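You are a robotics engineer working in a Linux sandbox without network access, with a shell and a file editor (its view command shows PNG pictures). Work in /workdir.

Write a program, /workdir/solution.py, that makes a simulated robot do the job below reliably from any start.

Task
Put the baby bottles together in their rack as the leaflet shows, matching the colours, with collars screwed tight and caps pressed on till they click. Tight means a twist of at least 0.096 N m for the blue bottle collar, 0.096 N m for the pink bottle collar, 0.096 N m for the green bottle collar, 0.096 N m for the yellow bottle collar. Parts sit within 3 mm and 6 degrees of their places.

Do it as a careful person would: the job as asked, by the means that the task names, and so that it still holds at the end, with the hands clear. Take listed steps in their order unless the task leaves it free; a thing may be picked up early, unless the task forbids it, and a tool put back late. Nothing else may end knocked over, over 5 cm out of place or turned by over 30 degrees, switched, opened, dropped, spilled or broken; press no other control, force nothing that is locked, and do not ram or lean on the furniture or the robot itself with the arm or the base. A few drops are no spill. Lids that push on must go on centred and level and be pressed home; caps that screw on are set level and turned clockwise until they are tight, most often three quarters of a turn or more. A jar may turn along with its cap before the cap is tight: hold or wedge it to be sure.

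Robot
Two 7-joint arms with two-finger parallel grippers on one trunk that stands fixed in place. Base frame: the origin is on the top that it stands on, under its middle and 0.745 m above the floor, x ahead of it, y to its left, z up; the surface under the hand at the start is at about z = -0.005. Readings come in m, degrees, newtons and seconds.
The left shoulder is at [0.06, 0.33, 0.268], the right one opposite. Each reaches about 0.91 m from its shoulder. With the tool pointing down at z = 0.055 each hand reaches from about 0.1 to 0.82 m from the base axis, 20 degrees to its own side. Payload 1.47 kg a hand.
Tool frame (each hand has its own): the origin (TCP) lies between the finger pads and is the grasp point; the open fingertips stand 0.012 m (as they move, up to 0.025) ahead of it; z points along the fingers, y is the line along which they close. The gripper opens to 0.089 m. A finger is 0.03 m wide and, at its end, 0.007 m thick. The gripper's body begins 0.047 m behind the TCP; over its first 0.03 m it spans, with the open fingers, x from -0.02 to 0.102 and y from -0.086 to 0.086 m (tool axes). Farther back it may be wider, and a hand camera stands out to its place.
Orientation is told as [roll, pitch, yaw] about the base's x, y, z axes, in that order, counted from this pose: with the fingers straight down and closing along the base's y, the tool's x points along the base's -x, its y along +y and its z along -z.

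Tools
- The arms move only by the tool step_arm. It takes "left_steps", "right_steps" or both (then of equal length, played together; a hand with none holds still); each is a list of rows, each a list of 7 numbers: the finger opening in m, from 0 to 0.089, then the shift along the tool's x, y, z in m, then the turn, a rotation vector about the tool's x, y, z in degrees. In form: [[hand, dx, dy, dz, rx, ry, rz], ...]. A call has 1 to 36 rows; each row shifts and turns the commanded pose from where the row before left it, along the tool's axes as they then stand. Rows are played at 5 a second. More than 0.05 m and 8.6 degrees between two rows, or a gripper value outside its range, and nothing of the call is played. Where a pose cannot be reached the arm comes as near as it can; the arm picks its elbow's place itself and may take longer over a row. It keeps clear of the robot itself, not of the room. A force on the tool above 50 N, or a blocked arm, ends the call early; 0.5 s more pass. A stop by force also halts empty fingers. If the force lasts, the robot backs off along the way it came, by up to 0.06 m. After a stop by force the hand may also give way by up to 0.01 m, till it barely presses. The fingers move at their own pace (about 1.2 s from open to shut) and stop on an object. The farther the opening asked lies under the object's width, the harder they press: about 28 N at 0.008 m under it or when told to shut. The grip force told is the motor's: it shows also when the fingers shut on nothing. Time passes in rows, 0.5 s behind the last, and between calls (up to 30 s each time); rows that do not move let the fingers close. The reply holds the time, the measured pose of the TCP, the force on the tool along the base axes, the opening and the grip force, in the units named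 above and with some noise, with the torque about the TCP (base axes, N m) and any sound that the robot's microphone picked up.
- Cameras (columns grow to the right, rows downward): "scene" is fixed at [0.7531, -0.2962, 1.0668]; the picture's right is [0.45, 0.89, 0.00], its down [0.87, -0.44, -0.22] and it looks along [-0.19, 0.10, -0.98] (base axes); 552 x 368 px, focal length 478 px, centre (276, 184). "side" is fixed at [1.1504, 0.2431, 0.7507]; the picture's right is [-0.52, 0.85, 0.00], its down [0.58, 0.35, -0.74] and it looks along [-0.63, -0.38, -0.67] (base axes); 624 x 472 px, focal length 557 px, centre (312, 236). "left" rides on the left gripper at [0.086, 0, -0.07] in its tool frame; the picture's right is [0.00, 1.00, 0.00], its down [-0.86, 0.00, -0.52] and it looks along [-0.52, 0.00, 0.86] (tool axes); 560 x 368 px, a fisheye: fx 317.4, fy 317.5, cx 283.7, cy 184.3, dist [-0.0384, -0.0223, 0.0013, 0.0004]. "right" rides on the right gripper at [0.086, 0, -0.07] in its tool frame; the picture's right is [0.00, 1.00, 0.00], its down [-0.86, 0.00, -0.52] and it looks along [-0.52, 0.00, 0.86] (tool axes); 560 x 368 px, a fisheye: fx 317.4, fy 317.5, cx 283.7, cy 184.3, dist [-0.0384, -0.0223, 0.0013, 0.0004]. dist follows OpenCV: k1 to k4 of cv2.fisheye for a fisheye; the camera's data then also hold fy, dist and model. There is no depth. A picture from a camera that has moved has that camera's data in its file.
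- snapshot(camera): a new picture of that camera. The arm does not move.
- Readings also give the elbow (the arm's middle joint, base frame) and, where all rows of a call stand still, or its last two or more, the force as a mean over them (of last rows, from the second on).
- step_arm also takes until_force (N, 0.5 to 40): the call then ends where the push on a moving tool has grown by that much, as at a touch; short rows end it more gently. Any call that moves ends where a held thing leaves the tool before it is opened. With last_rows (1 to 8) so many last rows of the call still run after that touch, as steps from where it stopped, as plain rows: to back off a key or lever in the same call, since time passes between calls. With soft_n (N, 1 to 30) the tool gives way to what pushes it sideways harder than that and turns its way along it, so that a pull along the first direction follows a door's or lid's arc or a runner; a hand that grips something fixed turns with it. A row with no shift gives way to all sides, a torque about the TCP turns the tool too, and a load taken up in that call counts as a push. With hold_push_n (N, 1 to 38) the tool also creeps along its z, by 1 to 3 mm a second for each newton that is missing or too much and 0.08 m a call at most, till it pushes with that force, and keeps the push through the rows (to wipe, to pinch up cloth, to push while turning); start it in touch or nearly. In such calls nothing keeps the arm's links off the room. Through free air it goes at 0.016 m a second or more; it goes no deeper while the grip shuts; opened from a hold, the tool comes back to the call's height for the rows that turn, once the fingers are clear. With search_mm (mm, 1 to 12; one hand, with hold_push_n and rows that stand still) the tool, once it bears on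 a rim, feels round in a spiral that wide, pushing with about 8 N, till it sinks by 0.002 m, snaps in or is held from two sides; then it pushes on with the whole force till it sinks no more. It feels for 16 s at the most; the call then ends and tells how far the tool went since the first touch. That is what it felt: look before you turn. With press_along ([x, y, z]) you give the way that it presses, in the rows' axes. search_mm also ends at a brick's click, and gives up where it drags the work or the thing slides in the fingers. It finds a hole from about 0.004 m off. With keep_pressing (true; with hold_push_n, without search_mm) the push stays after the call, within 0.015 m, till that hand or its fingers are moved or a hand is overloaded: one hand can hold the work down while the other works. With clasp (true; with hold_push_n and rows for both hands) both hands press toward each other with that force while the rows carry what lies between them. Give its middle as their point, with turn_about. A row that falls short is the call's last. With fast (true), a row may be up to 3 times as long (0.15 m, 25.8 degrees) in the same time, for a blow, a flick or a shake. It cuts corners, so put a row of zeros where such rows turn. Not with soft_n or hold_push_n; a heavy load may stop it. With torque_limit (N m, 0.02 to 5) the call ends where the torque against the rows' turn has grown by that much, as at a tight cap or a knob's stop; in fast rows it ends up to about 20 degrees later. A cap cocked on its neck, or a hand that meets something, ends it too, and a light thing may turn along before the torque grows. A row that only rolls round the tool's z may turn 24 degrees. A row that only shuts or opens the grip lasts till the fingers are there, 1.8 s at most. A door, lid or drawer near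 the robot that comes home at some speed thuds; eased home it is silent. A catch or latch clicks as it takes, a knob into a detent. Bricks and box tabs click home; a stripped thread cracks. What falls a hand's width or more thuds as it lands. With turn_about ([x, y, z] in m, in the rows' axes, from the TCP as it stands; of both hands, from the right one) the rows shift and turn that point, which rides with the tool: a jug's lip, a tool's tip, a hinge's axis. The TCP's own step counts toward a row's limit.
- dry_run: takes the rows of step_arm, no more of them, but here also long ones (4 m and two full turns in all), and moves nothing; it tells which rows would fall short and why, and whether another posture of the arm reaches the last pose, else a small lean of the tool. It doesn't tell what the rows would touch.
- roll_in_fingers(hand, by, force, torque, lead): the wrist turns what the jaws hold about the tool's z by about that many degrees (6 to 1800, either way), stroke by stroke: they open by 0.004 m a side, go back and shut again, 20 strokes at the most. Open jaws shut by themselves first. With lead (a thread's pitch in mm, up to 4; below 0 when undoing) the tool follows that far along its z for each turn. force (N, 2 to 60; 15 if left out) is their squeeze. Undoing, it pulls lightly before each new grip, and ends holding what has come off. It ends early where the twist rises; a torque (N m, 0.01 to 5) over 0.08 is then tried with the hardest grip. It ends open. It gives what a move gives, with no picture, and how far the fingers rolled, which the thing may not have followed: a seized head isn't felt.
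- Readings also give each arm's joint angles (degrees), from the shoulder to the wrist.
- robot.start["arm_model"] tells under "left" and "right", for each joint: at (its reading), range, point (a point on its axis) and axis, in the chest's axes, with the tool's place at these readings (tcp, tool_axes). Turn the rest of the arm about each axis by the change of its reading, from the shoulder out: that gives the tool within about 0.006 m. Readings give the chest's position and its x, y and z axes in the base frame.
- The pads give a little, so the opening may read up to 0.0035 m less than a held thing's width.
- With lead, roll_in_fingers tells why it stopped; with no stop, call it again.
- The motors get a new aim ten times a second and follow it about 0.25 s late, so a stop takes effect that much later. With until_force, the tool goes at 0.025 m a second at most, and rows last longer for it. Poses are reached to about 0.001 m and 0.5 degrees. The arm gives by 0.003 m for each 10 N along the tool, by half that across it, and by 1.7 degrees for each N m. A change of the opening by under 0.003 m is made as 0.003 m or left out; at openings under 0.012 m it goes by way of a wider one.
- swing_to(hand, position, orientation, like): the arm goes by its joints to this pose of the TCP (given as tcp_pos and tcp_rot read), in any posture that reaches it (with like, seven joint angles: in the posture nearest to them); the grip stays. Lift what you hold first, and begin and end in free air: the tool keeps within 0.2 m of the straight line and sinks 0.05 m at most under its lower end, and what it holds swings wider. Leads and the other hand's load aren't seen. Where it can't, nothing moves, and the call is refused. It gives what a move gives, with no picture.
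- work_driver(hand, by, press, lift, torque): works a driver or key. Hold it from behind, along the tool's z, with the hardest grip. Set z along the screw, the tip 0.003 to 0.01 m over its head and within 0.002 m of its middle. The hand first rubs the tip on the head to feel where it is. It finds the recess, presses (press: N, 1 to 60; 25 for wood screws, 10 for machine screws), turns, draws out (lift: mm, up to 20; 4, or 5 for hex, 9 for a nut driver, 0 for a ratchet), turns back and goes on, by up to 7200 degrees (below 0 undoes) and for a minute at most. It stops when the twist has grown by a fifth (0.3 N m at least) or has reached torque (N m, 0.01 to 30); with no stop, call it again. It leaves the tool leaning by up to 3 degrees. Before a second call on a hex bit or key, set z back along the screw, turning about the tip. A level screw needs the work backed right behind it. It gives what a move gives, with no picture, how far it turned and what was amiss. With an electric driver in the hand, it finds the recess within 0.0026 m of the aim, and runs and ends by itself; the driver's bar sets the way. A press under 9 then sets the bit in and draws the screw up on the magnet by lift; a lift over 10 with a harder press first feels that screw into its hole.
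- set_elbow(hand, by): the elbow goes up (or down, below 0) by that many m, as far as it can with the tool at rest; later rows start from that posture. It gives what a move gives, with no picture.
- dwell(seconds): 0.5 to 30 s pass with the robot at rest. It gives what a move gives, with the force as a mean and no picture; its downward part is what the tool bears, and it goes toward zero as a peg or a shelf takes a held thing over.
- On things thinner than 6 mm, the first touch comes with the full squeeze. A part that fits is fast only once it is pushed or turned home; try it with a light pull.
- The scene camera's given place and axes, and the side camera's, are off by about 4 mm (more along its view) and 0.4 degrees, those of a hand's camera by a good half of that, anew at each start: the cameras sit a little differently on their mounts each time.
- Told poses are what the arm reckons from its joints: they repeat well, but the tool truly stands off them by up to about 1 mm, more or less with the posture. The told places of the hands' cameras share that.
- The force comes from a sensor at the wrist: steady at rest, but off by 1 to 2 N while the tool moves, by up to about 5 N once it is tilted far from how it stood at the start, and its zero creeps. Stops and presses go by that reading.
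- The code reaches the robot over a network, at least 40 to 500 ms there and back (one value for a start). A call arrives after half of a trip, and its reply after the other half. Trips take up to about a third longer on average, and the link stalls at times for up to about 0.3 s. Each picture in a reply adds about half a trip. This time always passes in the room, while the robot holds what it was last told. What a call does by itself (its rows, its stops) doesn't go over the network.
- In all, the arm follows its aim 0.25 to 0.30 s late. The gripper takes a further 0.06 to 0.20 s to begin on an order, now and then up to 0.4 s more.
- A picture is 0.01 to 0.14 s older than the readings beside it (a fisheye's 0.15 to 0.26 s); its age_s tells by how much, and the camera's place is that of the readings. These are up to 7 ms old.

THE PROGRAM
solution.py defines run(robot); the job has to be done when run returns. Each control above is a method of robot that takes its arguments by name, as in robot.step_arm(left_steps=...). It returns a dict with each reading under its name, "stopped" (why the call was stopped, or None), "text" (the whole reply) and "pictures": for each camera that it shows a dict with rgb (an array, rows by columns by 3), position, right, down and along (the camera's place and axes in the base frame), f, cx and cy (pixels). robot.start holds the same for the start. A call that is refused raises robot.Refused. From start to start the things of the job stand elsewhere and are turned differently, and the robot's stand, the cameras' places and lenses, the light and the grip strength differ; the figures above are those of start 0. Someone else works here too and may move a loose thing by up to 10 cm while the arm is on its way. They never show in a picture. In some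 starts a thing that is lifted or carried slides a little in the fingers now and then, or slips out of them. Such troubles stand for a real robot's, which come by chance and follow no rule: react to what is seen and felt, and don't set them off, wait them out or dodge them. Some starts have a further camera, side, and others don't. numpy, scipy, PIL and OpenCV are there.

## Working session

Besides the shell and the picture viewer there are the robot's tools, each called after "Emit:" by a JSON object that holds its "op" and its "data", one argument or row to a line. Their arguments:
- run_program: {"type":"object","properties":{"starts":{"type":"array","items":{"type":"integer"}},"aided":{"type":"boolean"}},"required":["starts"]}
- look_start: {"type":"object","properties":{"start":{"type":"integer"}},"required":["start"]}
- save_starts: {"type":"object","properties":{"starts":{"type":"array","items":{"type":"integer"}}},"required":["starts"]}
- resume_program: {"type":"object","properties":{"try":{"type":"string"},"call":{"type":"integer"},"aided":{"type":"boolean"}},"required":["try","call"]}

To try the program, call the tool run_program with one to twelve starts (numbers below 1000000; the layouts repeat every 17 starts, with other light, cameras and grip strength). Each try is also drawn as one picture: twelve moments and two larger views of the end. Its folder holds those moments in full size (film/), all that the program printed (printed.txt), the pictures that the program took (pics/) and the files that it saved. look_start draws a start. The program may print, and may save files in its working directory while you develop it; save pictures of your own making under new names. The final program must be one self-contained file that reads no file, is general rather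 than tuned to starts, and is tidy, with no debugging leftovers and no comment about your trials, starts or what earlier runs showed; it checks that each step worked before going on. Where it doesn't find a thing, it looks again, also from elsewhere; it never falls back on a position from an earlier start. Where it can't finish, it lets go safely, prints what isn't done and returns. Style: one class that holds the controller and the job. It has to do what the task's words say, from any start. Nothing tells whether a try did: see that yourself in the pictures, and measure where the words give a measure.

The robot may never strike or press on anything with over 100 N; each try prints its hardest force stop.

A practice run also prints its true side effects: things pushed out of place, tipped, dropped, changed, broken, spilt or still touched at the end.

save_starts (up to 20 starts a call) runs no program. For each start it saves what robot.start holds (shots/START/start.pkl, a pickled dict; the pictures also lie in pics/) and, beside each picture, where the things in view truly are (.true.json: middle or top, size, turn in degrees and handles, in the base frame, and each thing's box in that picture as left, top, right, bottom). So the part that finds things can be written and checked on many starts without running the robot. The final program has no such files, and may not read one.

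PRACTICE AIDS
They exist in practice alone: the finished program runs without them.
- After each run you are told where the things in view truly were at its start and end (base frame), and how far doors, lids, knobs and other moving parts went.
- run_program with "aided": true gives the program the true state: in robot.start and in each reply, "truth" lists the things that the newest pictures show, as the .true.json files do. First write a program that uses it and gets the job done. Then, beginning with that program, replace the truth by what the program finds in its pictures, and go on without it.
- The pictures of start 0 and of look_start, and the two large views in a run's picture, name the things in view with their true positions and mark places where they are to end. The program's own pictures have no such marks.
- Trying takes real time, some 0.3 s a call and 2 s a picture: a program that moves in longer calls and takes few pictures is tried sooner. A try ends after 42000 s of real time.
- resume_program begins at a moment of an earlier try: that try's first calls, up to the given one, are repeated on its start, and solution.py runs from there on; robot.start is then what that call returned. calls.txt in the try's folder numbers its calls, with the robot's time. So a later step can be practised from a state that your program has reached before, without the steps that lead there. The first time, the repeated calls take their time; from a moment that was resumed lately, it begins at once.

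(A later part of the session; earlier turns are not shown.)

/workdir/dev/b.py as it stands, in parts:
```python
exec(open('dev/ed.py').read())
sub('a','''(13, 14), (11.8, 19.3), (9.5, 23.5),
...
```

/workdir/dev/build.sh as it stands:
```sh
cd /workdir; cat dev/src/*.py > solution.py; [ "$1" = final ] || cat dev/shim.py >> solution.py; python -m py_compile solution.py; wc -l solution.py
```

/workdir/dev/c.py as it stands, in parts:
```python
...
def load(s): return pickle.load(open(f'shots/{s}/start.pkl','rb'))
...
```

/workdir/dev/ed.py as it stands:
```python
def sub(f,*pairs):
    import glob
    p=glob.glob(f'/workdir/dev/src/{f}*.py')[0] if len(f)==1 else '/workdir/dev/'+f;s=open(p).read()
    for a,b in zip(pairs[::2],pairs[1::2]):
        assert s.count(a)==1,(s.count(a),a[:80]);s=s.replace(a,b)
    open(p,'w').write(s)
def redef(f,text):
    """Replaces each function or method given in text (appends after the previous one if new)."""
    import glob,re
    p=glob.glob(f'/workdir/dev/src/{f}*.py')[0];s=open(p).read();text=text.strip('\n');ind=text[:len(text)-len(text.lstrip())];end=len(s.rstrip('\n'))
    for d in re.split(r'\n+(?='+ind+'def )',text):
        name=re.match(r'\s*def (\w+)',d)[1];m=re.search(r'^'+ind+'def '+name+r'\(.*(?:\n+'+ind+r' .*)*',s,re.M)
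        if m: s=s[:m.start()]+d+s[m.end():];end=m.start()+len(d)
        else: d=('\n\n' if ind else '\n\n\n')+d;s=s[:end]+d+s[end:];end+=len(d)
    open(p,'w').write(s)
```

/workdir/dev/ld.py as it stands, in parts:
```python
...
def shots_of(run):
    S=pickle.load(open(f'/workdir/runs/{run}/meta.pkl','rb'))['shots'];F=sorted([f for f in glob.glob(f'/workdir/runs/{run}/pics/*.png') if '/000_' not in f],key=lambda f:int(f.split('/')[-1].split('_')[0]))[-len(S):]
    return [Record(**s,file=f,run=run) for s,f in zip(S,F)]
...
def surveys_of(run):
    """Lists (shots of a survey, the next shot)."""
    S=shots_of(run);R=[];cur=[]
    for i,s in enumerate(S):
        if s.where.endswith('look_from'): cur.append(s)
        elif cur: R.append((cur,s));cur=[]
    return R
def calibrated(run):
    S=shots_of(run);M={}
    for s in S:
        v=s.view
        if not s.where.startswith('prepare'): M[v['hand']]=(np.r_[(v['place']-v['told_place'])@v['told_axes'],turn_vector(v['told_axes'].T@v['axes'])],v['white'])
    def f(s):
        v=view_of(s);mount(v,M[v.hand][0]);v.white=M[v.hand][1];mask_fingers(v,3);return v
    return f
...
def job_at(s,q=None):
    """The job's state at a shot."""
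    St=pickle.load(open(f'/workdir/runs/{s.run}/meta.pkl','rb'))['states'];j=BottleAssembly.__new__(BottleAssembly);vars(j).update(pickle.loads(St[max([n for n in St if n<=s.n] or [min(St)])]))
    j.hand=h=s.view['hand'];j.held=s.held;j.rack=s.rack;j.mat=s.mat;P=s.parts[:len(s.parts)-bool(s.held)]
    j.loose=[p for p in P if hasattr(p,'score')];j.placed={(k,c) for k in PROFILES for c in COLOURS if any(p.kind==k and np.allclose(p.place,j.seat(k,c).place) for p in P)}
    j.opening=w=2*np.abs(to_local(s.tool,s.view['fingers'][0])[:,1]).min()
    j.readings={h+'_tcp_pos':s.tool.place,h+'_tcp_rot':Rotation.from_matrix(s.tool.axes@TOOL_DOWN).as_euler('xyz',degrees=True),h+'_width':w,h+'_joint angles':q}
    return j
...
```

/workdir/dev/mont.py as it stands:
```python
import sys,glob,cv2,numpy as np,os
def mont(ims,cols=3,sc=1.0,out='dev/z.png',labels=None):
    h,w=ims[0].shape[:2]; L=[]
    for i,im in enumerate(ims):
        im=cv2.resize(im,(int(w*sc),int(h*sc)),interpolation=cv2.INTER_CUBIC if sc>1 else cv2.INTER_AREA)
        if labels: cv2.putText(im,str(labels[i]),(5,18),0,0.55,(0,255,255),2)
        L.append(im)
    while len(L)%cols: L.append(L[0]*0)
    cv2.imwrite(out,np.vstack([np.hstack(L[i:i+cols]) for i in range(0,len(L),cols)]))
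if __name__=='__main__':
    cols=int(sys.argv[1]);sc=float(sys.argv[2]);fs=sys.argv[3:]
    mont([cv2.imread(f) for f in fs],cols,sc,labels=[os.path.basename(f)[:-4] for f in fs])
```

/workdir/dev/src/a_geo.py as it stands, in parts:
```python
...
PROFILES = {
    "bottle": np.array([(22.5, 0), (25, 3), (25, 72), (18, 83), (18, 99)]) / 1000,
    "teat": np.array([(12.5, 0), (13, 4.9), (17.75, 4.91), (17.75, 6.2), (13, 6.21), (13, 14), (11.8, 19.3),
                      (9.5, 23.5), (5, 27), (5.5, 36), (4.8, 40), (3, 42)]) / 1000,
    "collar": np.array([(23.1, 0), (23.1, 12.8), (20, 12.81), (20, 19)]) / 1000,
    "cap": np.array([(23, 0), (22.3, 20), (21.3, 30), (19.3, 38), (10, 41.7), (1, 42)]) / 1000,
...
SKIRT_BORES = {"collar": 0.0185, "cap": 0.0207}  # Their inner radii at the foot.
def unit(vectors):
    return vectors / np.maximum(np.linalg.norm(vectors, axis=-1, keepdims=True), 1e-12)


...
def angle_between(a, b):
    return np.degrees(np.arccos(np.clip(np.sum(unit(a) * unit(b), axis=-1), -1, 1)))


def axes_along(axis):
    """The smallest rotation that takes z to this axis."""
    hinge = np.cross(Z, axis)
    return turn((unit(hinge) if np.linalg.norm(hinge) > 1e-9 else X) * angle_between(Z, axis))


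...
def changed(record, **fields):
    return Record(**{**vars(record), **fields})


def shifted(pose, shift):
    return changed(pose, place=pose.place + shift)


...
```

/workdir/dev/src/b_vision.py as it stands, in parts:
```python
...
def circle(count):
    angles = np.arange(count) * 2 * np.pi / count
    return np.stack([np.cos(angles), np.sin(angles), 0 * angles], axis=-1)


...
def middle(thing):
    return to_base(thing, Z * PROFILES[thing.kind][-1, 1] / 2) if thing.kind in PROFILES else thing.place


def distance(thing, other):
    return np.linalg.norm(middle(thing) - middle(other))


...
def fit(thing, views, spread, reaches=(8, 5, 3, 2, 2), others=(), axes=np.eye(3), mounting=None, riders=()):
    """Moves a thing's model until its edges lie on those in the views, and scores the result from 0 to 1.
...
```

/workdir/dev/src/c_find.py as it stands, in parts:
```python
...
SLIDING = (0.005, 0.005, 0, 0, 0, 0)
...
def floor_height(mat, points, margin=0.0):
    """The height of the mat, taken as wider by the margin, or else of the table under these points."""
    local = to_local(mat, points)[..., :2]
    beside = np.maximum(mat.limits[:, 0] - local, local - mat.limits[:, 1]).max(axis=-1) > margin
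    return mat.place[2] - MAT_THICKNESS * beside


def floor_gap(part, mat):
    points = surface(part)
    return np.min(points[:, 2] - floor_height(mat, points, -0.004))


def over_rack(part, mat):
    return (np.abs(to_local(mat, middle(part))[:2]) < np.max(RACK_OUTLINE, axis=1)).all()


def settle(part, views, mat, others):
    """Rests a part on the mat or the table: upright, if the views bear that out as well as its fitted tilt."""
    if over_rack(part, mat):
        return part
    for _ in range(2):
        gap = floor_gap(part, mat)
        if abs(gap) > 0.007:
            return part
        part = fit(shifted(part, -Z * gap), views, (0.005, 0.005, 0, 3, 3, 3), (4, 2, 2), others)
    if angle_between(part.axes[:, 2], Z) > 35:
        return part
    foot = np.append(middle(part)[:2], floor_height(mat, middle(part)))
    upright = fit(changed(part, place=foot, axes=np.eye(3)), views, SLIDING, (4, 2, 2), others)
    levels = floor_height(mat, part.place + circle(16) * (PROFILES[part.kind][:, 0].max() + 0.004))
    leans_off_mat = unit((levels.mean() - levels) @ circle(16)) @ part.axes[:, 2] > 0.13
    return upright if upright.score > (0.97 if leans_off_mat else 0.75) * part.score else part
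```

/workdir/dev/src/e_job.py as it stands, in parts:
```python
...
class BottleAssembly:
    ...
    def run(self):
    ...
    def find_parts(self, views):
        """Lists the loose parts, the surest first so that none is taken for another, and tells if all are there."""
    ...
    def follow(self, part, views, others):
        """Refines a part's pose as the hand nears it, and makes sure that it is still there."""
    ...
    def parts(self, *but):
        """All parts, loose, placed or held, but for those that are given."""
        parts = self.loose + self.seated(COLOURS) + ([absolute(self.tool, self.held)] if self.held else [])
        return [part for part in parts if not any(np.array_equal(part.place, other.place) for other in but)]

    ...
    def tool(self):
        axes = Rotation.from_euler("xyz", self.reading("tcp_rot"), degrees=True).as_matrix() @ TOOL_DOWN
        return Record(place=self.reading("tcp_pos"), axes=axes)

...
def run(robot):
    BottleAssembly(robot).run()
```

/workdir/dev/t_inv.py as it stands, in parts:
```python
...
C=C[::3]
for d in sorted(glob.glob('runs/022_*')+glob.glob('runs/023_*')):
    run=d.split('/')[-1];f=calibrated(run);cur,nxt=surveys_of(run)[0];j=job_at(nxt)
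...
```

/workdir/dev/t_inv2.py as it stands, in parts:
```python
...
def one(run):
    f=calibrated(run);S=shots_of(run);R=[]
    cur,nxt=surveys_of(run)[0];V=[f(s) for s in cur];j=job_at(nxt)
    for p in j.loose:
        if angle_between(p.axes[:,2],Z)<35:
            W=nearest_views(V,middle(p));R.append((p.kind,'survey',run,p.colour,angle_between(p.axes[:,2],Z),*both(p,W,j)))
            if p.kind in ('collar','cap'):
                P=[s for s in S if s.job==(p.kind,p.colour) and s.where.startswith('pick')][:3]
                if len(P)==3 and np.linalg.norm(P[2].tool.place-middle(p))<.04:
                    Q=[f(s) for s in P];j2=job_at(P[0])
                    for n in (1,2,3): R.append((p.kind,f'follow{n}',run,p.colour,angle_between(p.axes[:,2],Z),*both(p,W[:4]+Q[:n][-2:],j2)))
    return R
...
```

```bash
cd /workdir && export OMP_NUM_THREADS=1 OPENBLAS_NUM_THREADS=1 && python - <<'E'
exec(open('dev/ed.py').read())
sub('c','''    """Rests a part on the mat or the table: upright, if the views bear that out as well as its fitted tilt."""''',
'''    """Rests a part on the mat or the table: on one end, if the views bear that out as well as its fitted tilt."""''',
'''    if angle_between(part.axes[:, 2], Z) > 35:
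        return part
    foot = np.append(middle(part)[:2], floor_height(mat, middle(part)))
    upright = fit(changed(part, place=foot, axes=np.eye(3)), views, SLIDING, (4, 2, 2), others)
''','''    if 35 < angle_between(part.axes[:, 2], Z) < 145:
        return part
    floor = np.append(middle(part)[:2], floor_height(mat, middle(part)))
    upright, upturned = (fit(changed(part, place=floor + Z * height, axes=axes_along(axis)), views, SLIDING, (4, 2, 2),
                             others) for height, axis in ((0, Z), (PROFILES[part.kind][-1, 1], -Z)))
''','''    return upright if upright.score > (0.97 if leans_off_mat else 0.75) * part.score else part
''','''    if upturned.score > max(0.9 * part.score, upright.score + 0.1):
        return upturned
    return upright if upright.score > (0.97 if leans_off_mat else 0.75) * part.score else part
''')
E
sed -n '/^def settle/,$p' dev/src/c_find.py; sh dev/build.sh; echo "024_start141 627" > dev/resume.txt; sed -n 625,630p runs/024_start141/calls.txt | cut -c1-150; cat dev/t_surv2.py | head -30
```

```text
def settle(part, views, mat, others):
    """Rests a part on the mat or the table: on one end, if the views bear that out as well as its fitted tilt."""
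    if over_rack(part, mat):
        return part
    for _ in range(2):
        gap = floor_gap(part, mat)
        if abs(gap) > 0.007:
            return part
        part = fit(shifted(part, -Z * gap), views, (0.005, 0.005, 0, 3, 3, 3), (4, 2, 2), others)
    if 35 < angle_between(part.axes[:, 2], Z) < 145:
        return part
    floor = np.append(middle(part)[:2], floor_height(mat, middle(part)))
    upright, upturned = (fit(changed(part, place=floor + Z * height, axes=axes_along(axis)), views, SLIDING, (4, 2, 2),
                             others) for height, axis in ((0, Z), (PROFILES[part.kind][-1, 1], -Z)))
    levels = floor_height(mat, part.place + circle(16) * (PROFILES[part.kind][:, 0].max() + 0.004))
    leans_off_mat = unit((levels.mean() - levels) @ circle(16)) @ part.axes[:, 2] > 0.13
    if upturned.score > max(0.9 * part.score, upright.score + 0.1):
        return upturned
    return upright if upright.score > (0.97 if leans_off_mat else 0.75) * part.score else part
1505 solution.py
625 1005.3 s swing_to
626 1006.4 s dwell
627 1006.4 s snapshot
628 1009.4 s swing_to
629 1010.5 s step_arm
630 1012.3 s swing_to
exec(open('dev/ld.py').read())
from multiprocessing import Pool
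import time,re
cv2.setNumThreads(1)
def one(a):
    run,n=a;j,V,T=survey_at(run,n);j.loose=[];t0=time.time();ok=j.find_parts(V);o=[];used=[]
    for p in j.loose:
        t,e,a=compare(p,T);used.append(t)
        if np.linalg.norm(e)>3.5 or abs(a)>6 or p.score<.6: o.append(f'{p.colour} {p.kind} tilt {t and t["tilt"]} e {np.round(e).astype(int).tolist()} {a:.0f} s {p.score:.2f}')
    if not ok:
        for t in T:
            if t['name'].split()[-1] in PROFILES and t not in used and not any(np.linalg.norm(middle(p)-t['centre'])<.012 for p in j.seated(COLOURS)): o.append(f"MISS {t['name']} {t['centre']} {t['tilt']}")
    return f'{run} {n} {"" if ok else "MISSING"} {time.time()-t0:.0f}s '+' | '.join(o)
if __name__=='__main__':
    A=[]
    for r in sys.argv[1:]:
        if ':' in r: A.append(('021_start'+r.split(':')[0] if '_' not in r else r.split(':')[0],int(r.split(':')[1])));continue
        L=open(f'runs/{r}/log.txt').read()
        A+=[(r,int(m)) for m in re.findall(r'MISHAP (?:it slipped|it is no longer|it turned|the bottle).*\n(?:.*\n)*?(\d+) t\S+ survey',L)]
    for o in Pool(2).imap(one,A): print(o,flush=True)
```

```bash
cd /workdir && export OMP_NUM_THREADS=1 OPENBLAS_NUM_THREADS=1 && python - <<'E'
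exec(open('dev/ed.py').read())
redef('c','''
def settle(part, views, mat, others):
    """Rests a part on the mat or the table: on one end, if the views bear that out as well as its fitted tilt."""
    def standing(axis, height):
        foot = np.append(middle(part)[:2], floor_height(mat, middle(part)) + height)
        return fit(changed(part, place=foot, axes=axes_along(axis)), views, SLIDING, (4, 2, 2), others)

    if over_rack(part, mat):
        return part
    for _ in range(2):
        gap = floor_gap(part, mat)
        if abs(gap) > 0.007:
            return part
        part = fit(shifted(part, -Z * gap), views, (0.005, 0.005, 0, 3, 3, 3), (4, 2, 2), others)
    if 35 < angle_between(part.axes[:, 2], Z) < 145:
        return part
    upright, upturned = standing(Z, 0), standing(-Z, PROFILES[part.kind][-1, 1])
    if part.kind in SKIRT_BORES and upturned.score > max(0.9 * part.score, upright.score + 0.1):
        return upturned
    levels = floor_height(mat, part.place + circle(16) * (PROFILES[part.kind][:, 0].max() + 0.004))
    leans_off_mat = unit((levels.mean() - levels) @ circle(16)) @ part.axes[:, 2] > 0.13
    return upright if upright.score > (0.97 if leans_off_mat else 0.75) * part.score else part
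''')
E
sh dev/build.sh
cat > dev/t_inv3.py <<'E'
# replays settle on every survey and follow of earlier runs, and lists how near the upturned stance came to winning
exec(open('dev/ld.py').read())
from multiprocessing import Pool
cv2.setNumThreads(1)
src=open('dev/src/c_find.py').read();src=src[src.index('def settle'):].replace("    if part.kind in SKIRT_BORES and","    if part.kind in SKIRT_BORES: LOG.append((round(upturned.score-max(0.9*part.score,upright.score+0.1),2),*TAG,part.kind,part.colour,round(angle_between(part.axes[:,2],Z)),round(part.score,2),round(upright.score,2),round(upturned.score,2)))\n    if part.kind in SKIRT_BORES and");exec(src)
def one(run):
    global LOG,TAG
    LOG=[];f=calibrated(run);S=shots_of(run)
    for cur,nxt in surveys_of(run)[:3]:
        V=[f(s) for s in cur];j=job_at(nxt);j.held=None;TAG=run[-3:],cur[0].n,'survey';j.find_parts(V)
        for p in j.loose:
            if p.kind in SKIRT_BORES:
                P=[s for s in S if s.n>cur[0].n and s.job==(p.kind,p.colour) and s.where.startswith('pick')][:3]
                if len(P)==3 and np.linalg.norm(P[2].tool.place-middle(p))<.04:
                    Q=[f(s) for s in P];O=[q for q in job_at(P[0]).parts() if distance(q,p)>.02];q=p
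                    for n in (1,2,3):
                        TAG=run[-3:],P[0].n,f'follow{n}'
                        try: q=j.follow(q,Q[:n],O)
                        except RuntimeError: break
    return LOG
if __name__=='__main__':
    runs=[d.split('/')[-1] for d in sorted(glob.glob('runs/022_*')+glob.glob('runs/023_*'))]
    R=sorted(sum(Pool(2).map(one,runs,1),[]),reverse=True);print(len(R))
    for r in R[:12]: print(r)
E
time python dev/t_inv3.py
```

```text
1507 solution.py
1224
(-0.01, '112', 149, 'survey', 'collar', 'yellow', 19, 0.87, 0.68, 0.76)
(-0.04, '112', 100, 'survey', 'collar', 'yellow', 18, 0.89, 0.65, 0.76)
(-0.06, '112', 600, 'follow2', 'collar', 'yellow', 21, 0.85, 0.56, 0.71)
(-0.06, '112', 600, 'follow1', 'collar', 'yellow', 19, 0.89, 0.67, 0.74)
(-0.07, '112', 600, 'follow3', 'collar', 'yellow', 19, 0.83, 0.51, 0.68)
(-0.07, '112', 600, 'follow2', 'collar', 'yellow', 20, 0.87, 0.58, 0.71)
(-0.07, '112', 600, 'follow1', 'collar', 'yellow', 19, 0.89, 0.65, 0.73)
(-0.08, '112', 12, 'survey', 'collar', 'yellow', 20, 0.89, 0.61, 0.73)
(-0.09, '118', 573, 'follow1', 'collar', 'yellow', 1, 0.9, 0.58, 0.71)
(-0.09, '112', 600, 'follow3', 'collar', 'yellow', 19, 0.85, 0.52, 0.67)
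(-0.1, '118', 235, 'survey', 'collar', 'yellow', 2, 0.87, 0.64, 0.68)
(-0.1, '113', 12, 'survey', 'collar', 'pink', 12, 0.85, 0.61, 0.66)
real	6m58.671s
user	11m55.277s
sys	0m2.757s
```

Emit:
{"op": "resume_program", "data": {
  "try": "024_start141",
  "call": 627,
  "aided": true
}}

```text
start 141: the program ran to its end; ended at 5620 s after 2417 calls; force stops 0; side effects: none; picture: runs/025_start141/film.png
truly, at the start (base frame, m): blue baby bottle middle [0.445, -0.277, 0.058], turned -65.0 degrees; bottle teat middle [0.331, -0.306, 0.024], turned -82.0 degrees; pink baby bottle middle [0.527, 0.282, 0.058], turned 61.0 degrees; bottle teat middle [0.586, -0.102, 0.03], turned 126.0 degrees; green baby bottle middle [0.742, 0.11, 0.049], turned 179.0 degrees; bottle teat middle [0.645, -0.036, 0.03], turned 128.0 degrees; yellow baby bottle middle [0.426, -0.404, 0.058], turned -40.0 degrees; bottle teat middle [0.673, 0.091, 0.03], turned -13.0 degrees; blue bottle collar middle [0.591, 0.044, 0.018], turned -108.0 degrees; blue bottle cap middle [0.631, -0.376, 0.027], turned 84.0 degrees; pink bottle collar middle [0.515, -0.314, 0.018], turned 178.0 degrees; pink bottle cap middle [0.431, 0.22, 0.027], turned 180.0 degrees; green bottle collar middle [0.607, -0.237, 0.018], turned 111.0 degrees; green bottle cap middle [0.539, -0.453, 0.028], turned -85.0 degrees; yellow bottle collar middle [0.577, 0.167, 0.018], turned -67.0 degrees; yellow bottle cap middle [0.759, 0.18, 0.021], turned -10.0 degrees
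truly, at the end (base frame, m): blue baby bottle middle [0.606, -0.031, 0.058], turned 66.0 degrees; bottle teat middle [0.606, -0.032, 0.125], turned 28.0 degrees; pink baby bottle middle [0.48, -0.106, 0.063], turned 136.0 degrees; bottle teat middle [0.493, -0.028, 0.13], turned -102.0 degrees; green baby bottle middle [0.492, -0.028, 0.063], turned 2.0 degrees; bottle teat middle [0.48, -0.106, 0.13], turned 156.0 degrees; yellow baby bottle middle [0.506, 0.048, 0.063], turned -140.0 degrees; bottle teat middle [0.506, 0.048, 0.13], turned 41.0 degrees; blue bottle collar middle [0.606, -0.031, 0.107], turned -164.0 degrees; blue bottle cap middle [0.632, -0.376, 0.027], turned 84.0 degrees; pink bottle collar middle [0.48, -0.106, 0.112], turned -174.0 degrees; pink bottle cap middle [0.48, -0.106, 0.136], turned -82.0 degrees; green bottle collar middle [0.492, -0.028, 0.112], turned 134.0 degrees; green bottle cap middle [0.492, -0.028, 0.136], turned 94.0 degrees; yellow bottle collar middle [0.506, 0.048, 0.112], turned 60.0 degrees; yellow bottle cap middle [0.506, 0.048, 0.136], turned -90.0 degrees
The bottle for the blue place: the hand met something on its way.
The bottle for the blue place: the hand met something on its way.
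The bottle for the blue place: the hand met something on its way.
The bottle for the blue place: the hand met something on its way.
The collar for the pink place: found no grip that fits its place.
The collar for the yellow place: the fingers miss the collar's ring.
The bottle for the blue place: the hand met something on its way.
The bottle for the blue place: the hand met something on its way.
Not done: bottle for the blue place, teat for the blue place, collar for the blue place, cap for the blue place.
[9150s real, cpu 5150]
```

```bash
cd /workdir && grep -n "PLAN\|MISHAP\|FORCED\|=====\|SURVEY" runs/025_start141/log.txt | cut -c1-190 | head -70; sed -n 1,45p runs/025_start141/log.txt | cut -c1-170
```

```text
25:SURVEY False rack  [ 0.4847 -0.0679  0.0363] tilt 0.0 score 0.66 yaw -9.98 [(array([ 0.0008,  0.001 , -0.0008,  0.1251,  0.221 , -0.0971]), -90), (array([0.0004, 0.0016, 0.003 , 0.1579, 0
54:SURVEY False rack  [ 0.4846 -0.068   0.0363] tilt 0.0 score 0.95 yaw -10.01 [(array([ 0.0008,  0.001 , -0.0008,  0.1251,  0.221 , -0.0971]), -90), (array([0.0004, 0.0016, 0.003 , 0.1579, 
70:===== bottle blue call 91
71:PLAN left collar blue [ 0.4639 -0.1816  0.1134] tilt 1.1 score 0.72 ERR [-0.1  0.4  1.4] truetilt 0 yaw 105.0 lean 0 cost 23 room 0.0055 direct False
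106:SURVEY False rack  [ 0.4847 -0.0679  0.0363] tilt 0.0 score 0.96 yaw -10.03 [(array([ 0.0008,  0.001 , -0.0008,  0.1251,  0.221 , -0.0971]), -90), (array([0.0004, 0.0016, 0.003 , 0.1579,
134:SURVEY False rack  [ 0.4846 -0.0678  0.0363] tilt 0.0 score 0.96 yaw -10.00 [(array([ 0.0008,  0.001 , -0.0008,  0.1251,  0.221 , -0.0971]), -90), (array([0.0004, 0.0016, 0.003 , 0.1579,
149:PLAN left bottle blue [ 0.605  -0.0302  0.0598] tilt 0.0 score 0.57 ERR [-1.   0.8  1.8] truetilt 0 yaw 66.0 lean 0 cost 0 room 0.0180 direct True
162:MISHAP the hand met something on its way
165:===== bottle blue call 188
176:SURVEY False rack  [ 0.4846 -0.0678  0.0363] tilt 0.0 score 0.97 yaw -10.01 [(array([ 0.0008,  0.001 , -0.0008,  0.1251,  0.221 , -0.0971]), -90), (array([0.0004, 0.0016, 0.003 , 0.1579,
204:SURVEY False rack  [ 0.4845 -0.0679  0.0363] tilt 0.0 score 0.97 yaw -10.00 [(array([ 0.0008,  0.001 , -0.0008,  0.1251,  0.221 , -0.0971]), -90), (array([0.0004, 0.0016, 0.003 , 0.1579,
219:PLAN left bottle blue [ 0.605  -0.0304  0.0598] tilt 0.0 score 0.57 ERR [-1.   0.6  1.8] truetilt 0 yaw 66.0 lean 0 cost 1 room 0.0180 direct True
232:MISHAP the hand met something on its way
235:===== bottle blue call 265
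246:SURVEY False rack  [ 0.4846 -0.0677  0.0363] tilt 0.0 score 0.97 yaw -9.99 [(array([ 0.0008,  0.001 , -0.0008,  0.1251,  0.221 , -0.0971]), -90), (array([0.0004, 0.0016, 0.003 , 0.1579, 
274:SURVEY False rack  [ 0.4845 -0.0679  0.0363] tilt 0.0 score 0.96 yaw -10.00 [(array([ 0.0008,  0.001 , -0.0008,  0.1251,  0.221 , -0.0971]), -90), (array([0.0004, 0.0016, 0.003 , 0.1579,
289:PLAN left bottle blue [ 0.6051 -0.0302  0.0598] tilt 0.0 score 0.55 ERR [-0.9  0.8  1.8] truetilt 0 yaw 66.0 lean 0 cost 2 room 0.0180 direct True
302:MISHAP the hand met something on its way
305:===== bottle blue call 342
316:SURVEY False rack  [ 0.4847 -0.0676  0.0363] tilt 0.0 score 0.97 yaw -9.99 [(array([ 0.0008,  0.001 , -0.0008,  0.1251,  0.221 , -0.0971]), -90), (array([0.0004, 0.0016, 0.003 , 0.1579, 
344:SURVEY False rack  [ 0.4845 -0.0678  0.0363] tilt 0.0 score 0.96 yaw -10.01 [(array([ 0.0008,  0.001 , -0.0008,  0.1251,  0.221 , -0.0971]), -90), (array([0.0004, 0.0016, 0.003 , 0.1579,
359:PLAN left bottle blue [ 0.6052 -0.03    0.0598] tilt 0.0 score 0.55 ERR [-0.8  1.   1.8] truetilt 0 yaw 66.0 lean 0 cost 2 room 0.0180 direct True
372:MISHAP the hand met something on its way
375:===== bottle pink call 419
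386:SURVEY False rack  [ 0.4847 -0.0678  0.0363] tilt 0.0 score 0.97 yaw -10.00 [(array([ 0.0008,  0.001 , -0.0008,  0.1251,  0.221 , -0.0971]), -90), (array([0.0004, 0.0016, 0.003 , 0.1579,
414:SURVEY False rack  [ 0.4845 -0.0678  0.0363] tilt 0.0 score 0.96 yaw -10.01 [(array([ 0.0008,  0.001 , -0.0008,  0.1251,  0.221 , -0.0971]), -90), (array([0.0004, 0.0016, 0.003 , 0.1579,
429:PLAN left teat tan [ 0.4788 -0.1062  0.1323] tilt 1.9 score 0.79 ERR [-0.2  0.8  2.3] truetilt 0 yaw -171.0 lean 0 cost 35 room 0.0033 direct False
466:SURVEY False rack  [ 0.4845 -0.0677  0.0363] tilt 0.0 score 0.97 yaw -9.96 [(array([ 0.0008,  0.001 , -0.0008,  0.1251,  0.221 , -0.0971]), -90), (array([0.0004, 0.0016, 0.003 , 0.1579, 
494:SURVEY False rack  [ 0.4844 -0.0678  0.0363] tilt 0.0 score 0.96 yaw -9.99 [(array([ 0.0008,  0.001 , -0.0008,  0.1251,  0.221 , -0.0971]), -90), (array([0.0004, 0.0016, 0.003 , 0.1579, 
509:PLAN left bottle pink [ 0.4778 -0.1065  0.0652] tilt 0.2 score 0.75 ERR [-1.2  0.5  2.2] truetilt 0 yaw -26.0 lean 0 cost 1 room 0.0153 direct True
544:===== bottle green call 606
545:PLAN left teat tan [ 0.4909 -0.028   0.1325] tilt 1.7 score 0.82 ERR [-1.1  1.   2.5] truetilt 0 yaw -172.0 lean 0 cost 33 room 0.0035 direct False
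581:SURVEY False rack  [ 0.4848 -0.0678  0.0363] tilt 0.0 score 0.85 yaw -10.02 [(array([ 0.0008,  0.001 , -0.0008,  0.1251,  0.221 , -0.0971]), -90), (array([0.0004, 0.0016, 0.003 , 0.1579,
608:SURVEY False rack  [ 0.4846 -0.0679  0.0363] tilt 0.0 score 0.86 yaw -10.00 [(array([ 0.0008,  0.001 , -0.0008,  0.1251,  0.221 , -0.0971]), -90), (array([0.0004, 0.0016, 0.003 , 0.1579,
622:PLAN left bottle green [ 0.4909 -0.029   0.0653] tilt 0.1 score 0.76 ERR [-1.1  0.   2.3] truetilt 0 yaw 88.0 lean 0 cost 1 room 0.0154 direct True
657:===== bottle yellow call 725
658:PLAN left teat tan [0.5049 0.0477 0.132 ] tilt 0.5 score 0.82 ERR [-1.1  0.7  2. ] truetilt 0 yaw -93.0 lean 0 cost 27 room 0.0043 direct False
694:SURVEY False rack  [ 0.4846 -0.0678  0.0363] tilt 0.0 score 0.82 yaw -9.86 [(array([ 0.0008,  0.001 , -0.0008,  0.1251,  0.221 , -0.0971]), -90), (array([0.0004, 0.0016, 0.003 , 0.1579, 
720:SURVEY False rack  [ 0.4845 -0.0678  0.0363] tilt 0.0 score 0.82 yaw -9.89 [(array([ 0.0008,  0.001 , -0.0008,  0.1251,  0.221 , -0.0971]), -90), (array([0.0004, 0.0016, 0.003 , 0.1579, 
733:PLAN left bottle yellow [0.5046 0.0474 0.0645] tilt 0.1 score 0.73 ERR [-1.4  0.4  1.5] truetilt 0 yaw 40.0 lean 0 cost 1 room 0.0180 direct True
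768:===== teat pink call 844
769:PLAN right teat tan [ 0.5914 -0.1333  0.0313] tilt 0.0 score 0.86 ERR [-0.6  0.7  1.3] truetilt 0 yaw -94.0 lean 0 cost 3 room 0.0150 direct True
808:===== teat green call 877
809:PLAN right teat tan [0.473  0.1467 0.0313] tilt 0.0 score 0.88 ERR [-0.   0.7  1.3] truetilt 0 yaw -84.0 lean 0 cost 0 room 0.0154 direct True
846:===== teat yellow call 908
847:PLAN left teat tan [0.6681 0.2193 0.0313] tilt 0.0 score 0.85 ERR [-0.9  0.3  1.3] truetilt 0 yaw -80.0 lean 0 cost 2 room 0.0180 direct True
886:===== collar pink call 941
887:PLAN right collar pink [ 0.5463 -0.2432  0.0198] tilt 180.0 score 0.77 ERR [-0.7  0.8  1.8] truetilt 180 yaw -56.0 lean 135 cost 299 room 0.0117 direct False
925:SURVEY False rack  [ 0.4846 -0.0677  0.0363] tilt 0.0 score 0.75 yaw -9.86 [(array([ 0.0008,  0.001 , -0.0008,  0.1251,  0.221 , -0.0971]), -90), (array([0.0004, 0.0016, 0.003 , 0.1579, 
947:SURVEY False rack  [ 0.4843 -0.0679  0.0363] tilt 0.0 score 0.74 yaw -9.90 [(array([ 0.0008,  0.001 , -0.0008,  0.1251,  0.221 , -0.0971]), -90), (array([0.0004, 0.0016, 0.003 , 0.1579, 
956:PLAN right collar pink [ 0.5203 -0.3216  0.0198] tilt 180.0 score 0.83 ERR [-0.7  0.4  1.8] truetilt 180 yaw -67.0 lean 135 cost 294 room 0.0180 direct False
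992:SURVEY False rack  [ 0.4846 -0.0677  0.0363] tilt 0.0 score 0.74 yaw -9.85 [(array([ 0.0008,  0.001 , -0.0008,  0.1251,  0.221 , -0.0971]), -90), (array([0.0004, 0.0016, 0.003 , 0.1579, 
1014:SURVEY False rack  [ 0.4843 -0.0678  0.0363] tilt 0.0 score 0.74 yaw -9.88 [(array([ 0.0008,  0.001 , -0.0008,  0.1251,  0.221 , -0.0971]), -90), (array([0.0004, 0.0016, 0.003 , 0.1579,
1023:PLAN right collar pink [ 0.5229 -0.3218  0.0198] tilt 180.0 score 0.82 ERR [-0.1  0.2  1.8] truetilt 180 yaw -75.0 lean 135 cost 294 room 0.0180 direct False
1059:SURVEY False rack  [ 0.4846 -0.0677  0.0363] tilt 0.0 score 0.75 yaw -9.86 [(array([ 0.0008,  0.001 , -0.0008,  0.1251,  0.221 , -0.0971]), -90), (array([0.0004, 0.0016, 0.003 , 0.1579,
1081:SURVEY False rack  [ 0.4844 -0.0678  0.0363] tilt 0.0 score 0.74 yaw -9.90 [(array([ 0.0008,  0.001 , -0.0008,  0.1251,  0.221 , -0.0971]), -90), (array([0.0004, 0.0016, 0.003 , 0.1579,
1090:PLAN right collar pink [ 0.5237 -0.3217  0.0198] tilt 180.0 score 0.83 ERR [-0.3  0.3  1.8] truetilt 180 yaw -75.0 lean 135 cost 294 room 0.0180 direct False
1126:SURVEY False rack  [ 0.4845 -0.0677  0.0363] tilt 0.0 score 0.75 yaw -9.86 [(array([ 0.0008,  0.001 , -0.0008,  0.1251,  0.221 , -0.0971]), -90), (array([0.0004, 0.0016, 0.003 , 0.1579,
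1148:SURVEY False rack  [ 0.4844 -0.0678  0.0363] tilt 0.0 score 0.74 yaw -9.89 [(array([ 0.0008,  0.001 , -0.0008,  0.1251,  0.221 , -0.0971]), -90), (array([0.0004, 0.0016, 0.003 , 0.1579,
1157:PLAN right collar pink [ 0.5231 -0.324   0.0198] tilt 180.0 score 0.82 ERR [0.1 1.  1.8] truetilt 180 yaw -75.0 lean 135 cost 294 room 0.0180 direct False
1193:SURVEY False rack  [ 0.4845 -0.0677  0.0363] tilt 0.0 score 0.75 yaw -9.84 [(array([ 0.0008,  0.001 , -0.0008,  0.1251,  0.221 , -0.0971]), -90), (array([0.0004, 0.0016, 0.003 , 0.1579,
1215:SURVEY False rack  [ 0.4843 -0.0679  0.0363] tilt 0.0 score 0.75 yaw -9.89 [(array([ 0.0008,  0.001 , -0.0008,  0.1251,  0.221 , -0.0971]), -90), (array([0.0004, 0.0016, 0.003 , 0.1579,
1224:PLAN right collar pink [ 0.5235 -0.322   0.0198] tilt 180.0 score 0.82 ERR [-0.5  1.   1.8] truetilt 180 yaw -74.0 lean 135 cost 294 room 0.0180 direct False
1260:SURVEY False rack  [ 0.4845 -0.0677  0.0363] tilt 0.0 score 0.75 yaw -9.85 [(array([ 0.0008,  0.001 , -0.0008,  0.1251,  0.221 , -0.0971]), -90), (array([0.0004, 0.0016, 0.003 , 0.1579,
1282:SURVEY False rack  [ 0.4844 -0.0678  0.0363] tilt 0.0 score 0.75 yaw -9.87 [(array([ 0.0008,  0.001 , -0.0008,  0.1251,  0.221 , -0.0971]), -90), (array([0.0004, 0.0016, 0.003 , 0.1579,
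1291:PLAN right collar pink [ 0.5225 -0.3218  0.0198] tilt 180.0 score 0.83 ERR [-0.5  0.2  1.8] truetilt 180 yaw -75.0 lean 135 cost 294 room 0.0180 direct False
1327:SURVEY False rack  [ 0.4846 -0.0677  0.0363] tilt 0.0 score 0.75 yaw -9.86 [(array([ 0.0008,  0.001 , -0.0008,  0.1251,  0.221 , -0.0971]), -90), (array([0.0004, 0.0016, 0.003 , 0.1579,
1349:SURVEY False rack  [ 0.4844 -0.0678  0.0363] tilt 0.0 score 0.75 yaw -9.90 [(array([ 0.0008,  0.001 , -0.0008,  0.1251,  0.221 , -0.0971]), -90), (array([0.0004, 0.0016, 0.003 , 0.1579,
1358:MISHAP found no grip that fits its place
1359:===== teat pink call 1559
1 t1008.4 prepare.move l [0.5059, 0.0476, 0.3404] [-0.1, 0.1, 90.0] F [-0.7, 0.8, 0.3] Tz -0.02 w 0.0883 0.0 q [31, 10, 2, 86, 0, 84, -57]  
2 t1009.6 prepare.move r [0.3596, -0.5198, 0.3502] [0.0, 0.1, 160.0] F [-0.7, -0.2, 0.6] Tz 0.0 w 0.0888 0.0 q [-33, -24, 1, 120, 0, 84, -13]  
3 t1011.5 prepare.use.park.travel.swing r [0.3603, -0.5199, 0.3501] [-0.1, -0.2, 160.2] F [-0.6, -0.2, 1.2] Tz 0.0 w 0.0888 0.1 q [25, -35, -41, 119, -22, 89, 10]  
4 t1014.6 prepare.travel.swing l [0.4212, 0.0501, 0.3299] [0.0, 28.0, -180.0] F [-0.5, 0.9, 0.3] Tz -0.08 w 0.0883 0.1 q [43, -20, 2, 128, -24, 54, 57]  
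    fit prepare rack  [ 0.4838 -0.0649  0.0368] tilt 0.0 score 0.69 yaw -10.16
7 t1018.5 prepare.travel.swing l [0.4606, -0.1202, 0.3297] [-0.2, 28.0, 179.9] F [-0.5, 0.9, 0.4] Tz -0.09 w 0.0883 0.0 q [54, 11, 2, 93, -27, 62, 66]  
    fit prepare rack  [ 0.4841 -0.0654  0.0353] tilt 0.0 score 0.66 yaw -10.07
10 t1024.8 prepare.look_from.travel.swing l [0.49, -0.123, 0.1992] [-0.2, 0.1, 69.7] F [-0.7, 0.7, 0.1] Tz -0.01 w 0.0883 0.1 q [46, 32, 0, 78, 0, 70, -64]  
13 t1028.6 prepare.look_from.travel.swing l [0.5036, -0.0379, 0.1991] [0.2, 0.0, 170.2] F [-0.7, 0.8, 0.1] Tz -0.02 w 0.0883 0.0 q [39, 22, 0, 94, 0, 65, 30]  
16 t1031.9 prepare.look_from.travel.swing l [0.4861, 0.0405, 0.2056] [0.1, -10.3, -109.9] F [-0.8, 0.7, 0.2] Tz 0.01 w 0.0883 0.0 q [31, 8, -1, 112, 12, 59, 94]  
19 t1035.4 prepare.look_from.travel.swing l [0.4304, 0.0456, 0.3457] [-0.1, 9.8, 169.8] F [-0.7, 0.9, 0.1] Tz -0.03 w 0.0883 0.1 q [35, -9, 5, 110, -4, 71, 30]  
22 t1038.8 prepare.look_from.travel.swing l [0.6024, 0.0153, 0.3057] [-0.2, 30.9, 170.1] F [-0.5, 1.0, 0.2] Tz -0.09 w 0.0883 0.1 q [31, 9, 3, 104, -19, 40, 35]  
25 t1041.4 prepare.look_from.travel.swing l [0.6368, 0.2133, 0.306] [-0.1, 30.9, 170.0] F [-0.5, 0.9, 0.5] Tz -0.08 w 0.0883 0.1 q [16, 0, -4, 116, -2, 33, 3]  
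28 t1045.0 prepare.look_from.travel.swing l [0.4654, 0.2419, 0.3456] [0.0, 10.2, 170.0] F [-0.5, 0.8, 0.4] Tz -0.03 w 0.0883 0.1 q [12, -21, 1, 121, 0, 70, 2]  
    fit prepare rack  [ 0.4846 -0.0677  0.0368] tilt 0.0 score 0.66 yaw -10.00
31 t1048.0 prepare.look_from.use.park.travel.swing l [0.36, 0.5205, 0.3501] [0.2, 0.2, -160.0] F [-0.4, 1.1, 0.2] Tz -0.02 w 0.0883 0.0 q [-34, -24, 1, 120, 0, 84, -13]  
32 t1050.8 prepare.look_from.travel.swing r [0.509, -0.0155, 0.2001] [0.1, 0.2, -90.0] F [-0.8, -0.7, 1.3] Tz -0.01 w 0.0888 0.0 q [34, 16, 2, 101, 0, 62, -55]  
35 t1055.4 prepare.look_from.travel.swing r [0.4931, -0.0973, 0.1987] [0.0, 0.2, 169.8] F [-0.8, -0.5, 0.7] Tz 0.0 w 0.0888 0.0 q [31, 6, -2, 115, 0, 59, 38]  
38 t1058.7 prepare.look_from.travel.swing r [0.4488, -0.1658, 0.2054] [0.1, -9.8, 89.8] F [-0.7, -0.5, 1.1] Tz -0.02 w 0.0888 0.1 q [18, -10, 0, 132, 12, 55, 102]  
41 t1061.8 prepare.look_from.travel.swing r [0.3954, -0.1512, 0.3453] [0.2, 10.2, 170.2] F [-1.0, -0.4, 0.3] Tz 0.01 w 0.0888 0.2 q [31, -25, 1, 124, -7, 74, 43]  
44 t1064.7 prepare.look_from.travel.swing r [0.5676, -0.1824, 0.3051] [0.0, 30.9, 169.9] F [-1.2, -0.2, 1.0] Tz 0.03 w 0.0888 0.1 q [22, -8, -2, 124, -24, 40, 46]  
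47 t1067.6 prepare.look_from.travel.swing r [0.5324, -0.3789, 0.305] [0.0, 31.0, 169.9] F [-0.7, -0.5, 1.2] Tz 0.05 w 0.0888 0.0 q [-5, -22, 0, 138, -5, 33, 8]  
50 t1070.5 prepare.look_from.travel.swing r [0.3602, -0.348, 0.3452] [-0.2, 10.4, 169.7] F [-0.6, -0.8, 0.9] Tz 0.02 w 0.0888 0.0 q [-3, -44, 0, 137, -1, 76, 8]  
    fit prepare rack  [ 0.4847 -0.0679  0.0359] tilt 0.0 score 0.66 yaw -9.96
SURVEY False rack  [ 0.4847 -0.0679  0.0363] tilt 0.0 score 0.66 yaw -9.98 [(array([ 0.0008,  0.001 , -0.0008,  0.1251,  0.221 , -0.0971]), -90), (array([0.0004, 0.0016, 
     cap blue [ 0.6309 -0.3754  0.0285] tilt 18.4 score 0.91 ERR [-1.1  0.6  1.5] truetilt 20 yaw 84.0
     cap pink [0.4307 0.2202 0.0288] tilt 19.4 score 0.89 ERR [-0.3  0.2  1.8] truetilt 19 yaw -180.0
     cap green [ 0.5389 -0.4525  0.0292] tilt 21.3 score 0.90 ERR [-0.1  0.5  1.2] truetilt 22 yaw -85.0
     cap yellow [0.7587 0.1806 0.0223] tilt 0.0 score 0.83 ERR [-0.3  0.6  1.3] truetilt 0 yaw -10.0
     collar pink [ 0.5465 -0.2431  0.0198] tilt 180.0 score 0.82 ERR [-0.5  0.9  1.8] truetilt 180 yaw -56.0
     collar green [ 0.6068 -0.2354  0.0198] tilt 0.0 score 0.86 ERR [-0.2  1.6  1.8] truetilt 0 yaw 111.0
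     collar yellow [0.5766 0.1675 0.0198] tilt 0.0 score 0.92 ERR [-0.4  0.5  1.8] truetilt 0 yaw -67.0
     teat tan [0.5054 0.0475 0.1327] tilt 0.5 score 0.72 ERR [-0.6  0.5  2.7] truetilt 0 yaw -93.0
     teat tan [ 0.4786 -0.1062  0.1321] tilt 0.3 score 0.81 ERR [-0.4  0.8  2.1] truetilt 0 yaw -174.0
     teat tan [ 0.4917 -0.0284  0.1324] tilt 0.3 score 0.74 ERR [-0.3  0.6  2.4] truetilt 0 yaw -172.0
     bottle yellow [0.5051 0.0474 0.0667] tilt 0.9 score 0.64 ERR [-0.9  0.4  3.7] truetilt 0 yaw 40.0
     bottle green [ 0.4912 -0.0286  0.0666] tilt 1.6 score 0.62 ERR [-0.8  0.4  3.6] truetilt 0 yaw 89.0
     bottle pink [ 0.4777 -0.106   0.0665] tilt 1.0 score 0.59 ERR [-0.3  1.   3.5] truetilt 0 yaw -29.0
     bottle blue [ 0.4649 -0.1816  0.065 ] tilt 3.0 score 0.50 ERR [0.9 0.4 2. ] truetilt 0 yaw -26.0
     collar blue [ 0.4641 -0.1816  0.1133] tilt 1.7 score 0.75 ERR [0.1 0.4 1.3] truetilt 0 yaw 105.0
55 t1105.0 prepare.survey.look_from.travel.swing r [0.2519, -0.346, 0.3083] [-0.2, -5.0, 99.8] F [-0.8, -0.5, 1.0] Tz -0.01 w 0.0888 0.1 q [-12, -57, 0, 146, 5, 93, 69]  
58 t1108.5 prepare.survey.look_from.travel.swing r [0.5846, -0.4436, 0.2057] [0.0, 31.0, 160.2] F [-0.9, -0.5, 1.1] Tz 0.06 w 0.0888 0.1 q [-11, -1, -1, 135, -14, 16, 20]
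61 t1111.2 prepare.survey.look_from.travel.swing r [0.4255, -0.2604, 0.2201] [0.1, 15.4, 170.0] F [-1.1, -0.3, 1.0] Tz 0.02 w 0.0888 0.1 q [14, -29, 0, 150, -9, 45, 29]  
64 t1114.6 prepare.survey.look_from.travel.swing r [0.6119, -0.2798, 0.2062] [0.1, 30.9, -180.0] F [-1.2, -0.5, 1.2] Tz 0.04 w 0.0888 0.1 q [11, 2, -6, 132, -9, 16, 13]  
67 t1117.1 prepare.survey.look_from.travel.swing r [0.5928, -0.1259, 0.2057] [0.0, 30.8, -159.8] F [-0.8, -1.0, 1.2] Tz 0.05 w 0.0888 0.0 q [18, 4, 3, 128, -2, 16, 2]  
```

```bash
cd /workdir && python - <<'E'
exec(open('dev/ld.py').read())
St=pickle.load(open('runs/024_start141/meta.pkl','rb'))['states']
print(sorted(St))
for n in (564,627):
    s=pickle.loads(St[n]);print(n,sorted(s['placed']),sorted(s['done']),s['mishaps'],s['disturbed'])
E
cat dev/resume.txt
```

```text
[52, 69, 179, 212, 243, 276, 343, 403, 434, 465, 498, 564, 581, 615, 621, 627, 646, 680, 686, 692, 916, 949, 955, 961, 1052, 1086, 1092, 1098, 1165, 1234, 1277, 1294, 1328, 1419, 1461, 1566, 1600, 1640]
564 [('bottle', 'blue'), ('bottle', 'green'), ('bottle', 'pink'), ('bottle', 'yellow'), ('collar', 'blue'), ('teat', 'blue'), ('teat', 'green'), ('teat', 'pink'), ('teat', 'yellow')] [('bottle', 'blue'), ('bottle', 'green'), ('bottle', 'pink'), ('bottle', 'yellow'), ('collar', 'blue'), ('teat', 'blue'), ('teat', 'green'), ('teat', 'pink'), ('teat', 'yellow')] Counter({('bottle', 'blue'): 1, ('teat', 'blue'): 1}) False
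627 [('bottle', 'blue'), ('bottle', 'green'), ('bottle', 'pink'), ('bottle', 'yellow'), ('collar', 'blue'), ('teat', 'blue'), ('teat', 'green'), ('teat', 'pink'), ('teat', 'yellow')] [('bottle', 'blue'), ('bottle', 'green'), ('bottle', 'pink'), ('bottle', 'yellow'), ('collar', 'blue'), ('teat', 'blue'), ('teat', 'green'), ('teat', 'pink'), ('teat', 'yellow')] Counter({('bottle', 'blue'): 1, ('teat', 'blue'): 1, ('collar', 'pink'): 1}) False
024_start141 627
```

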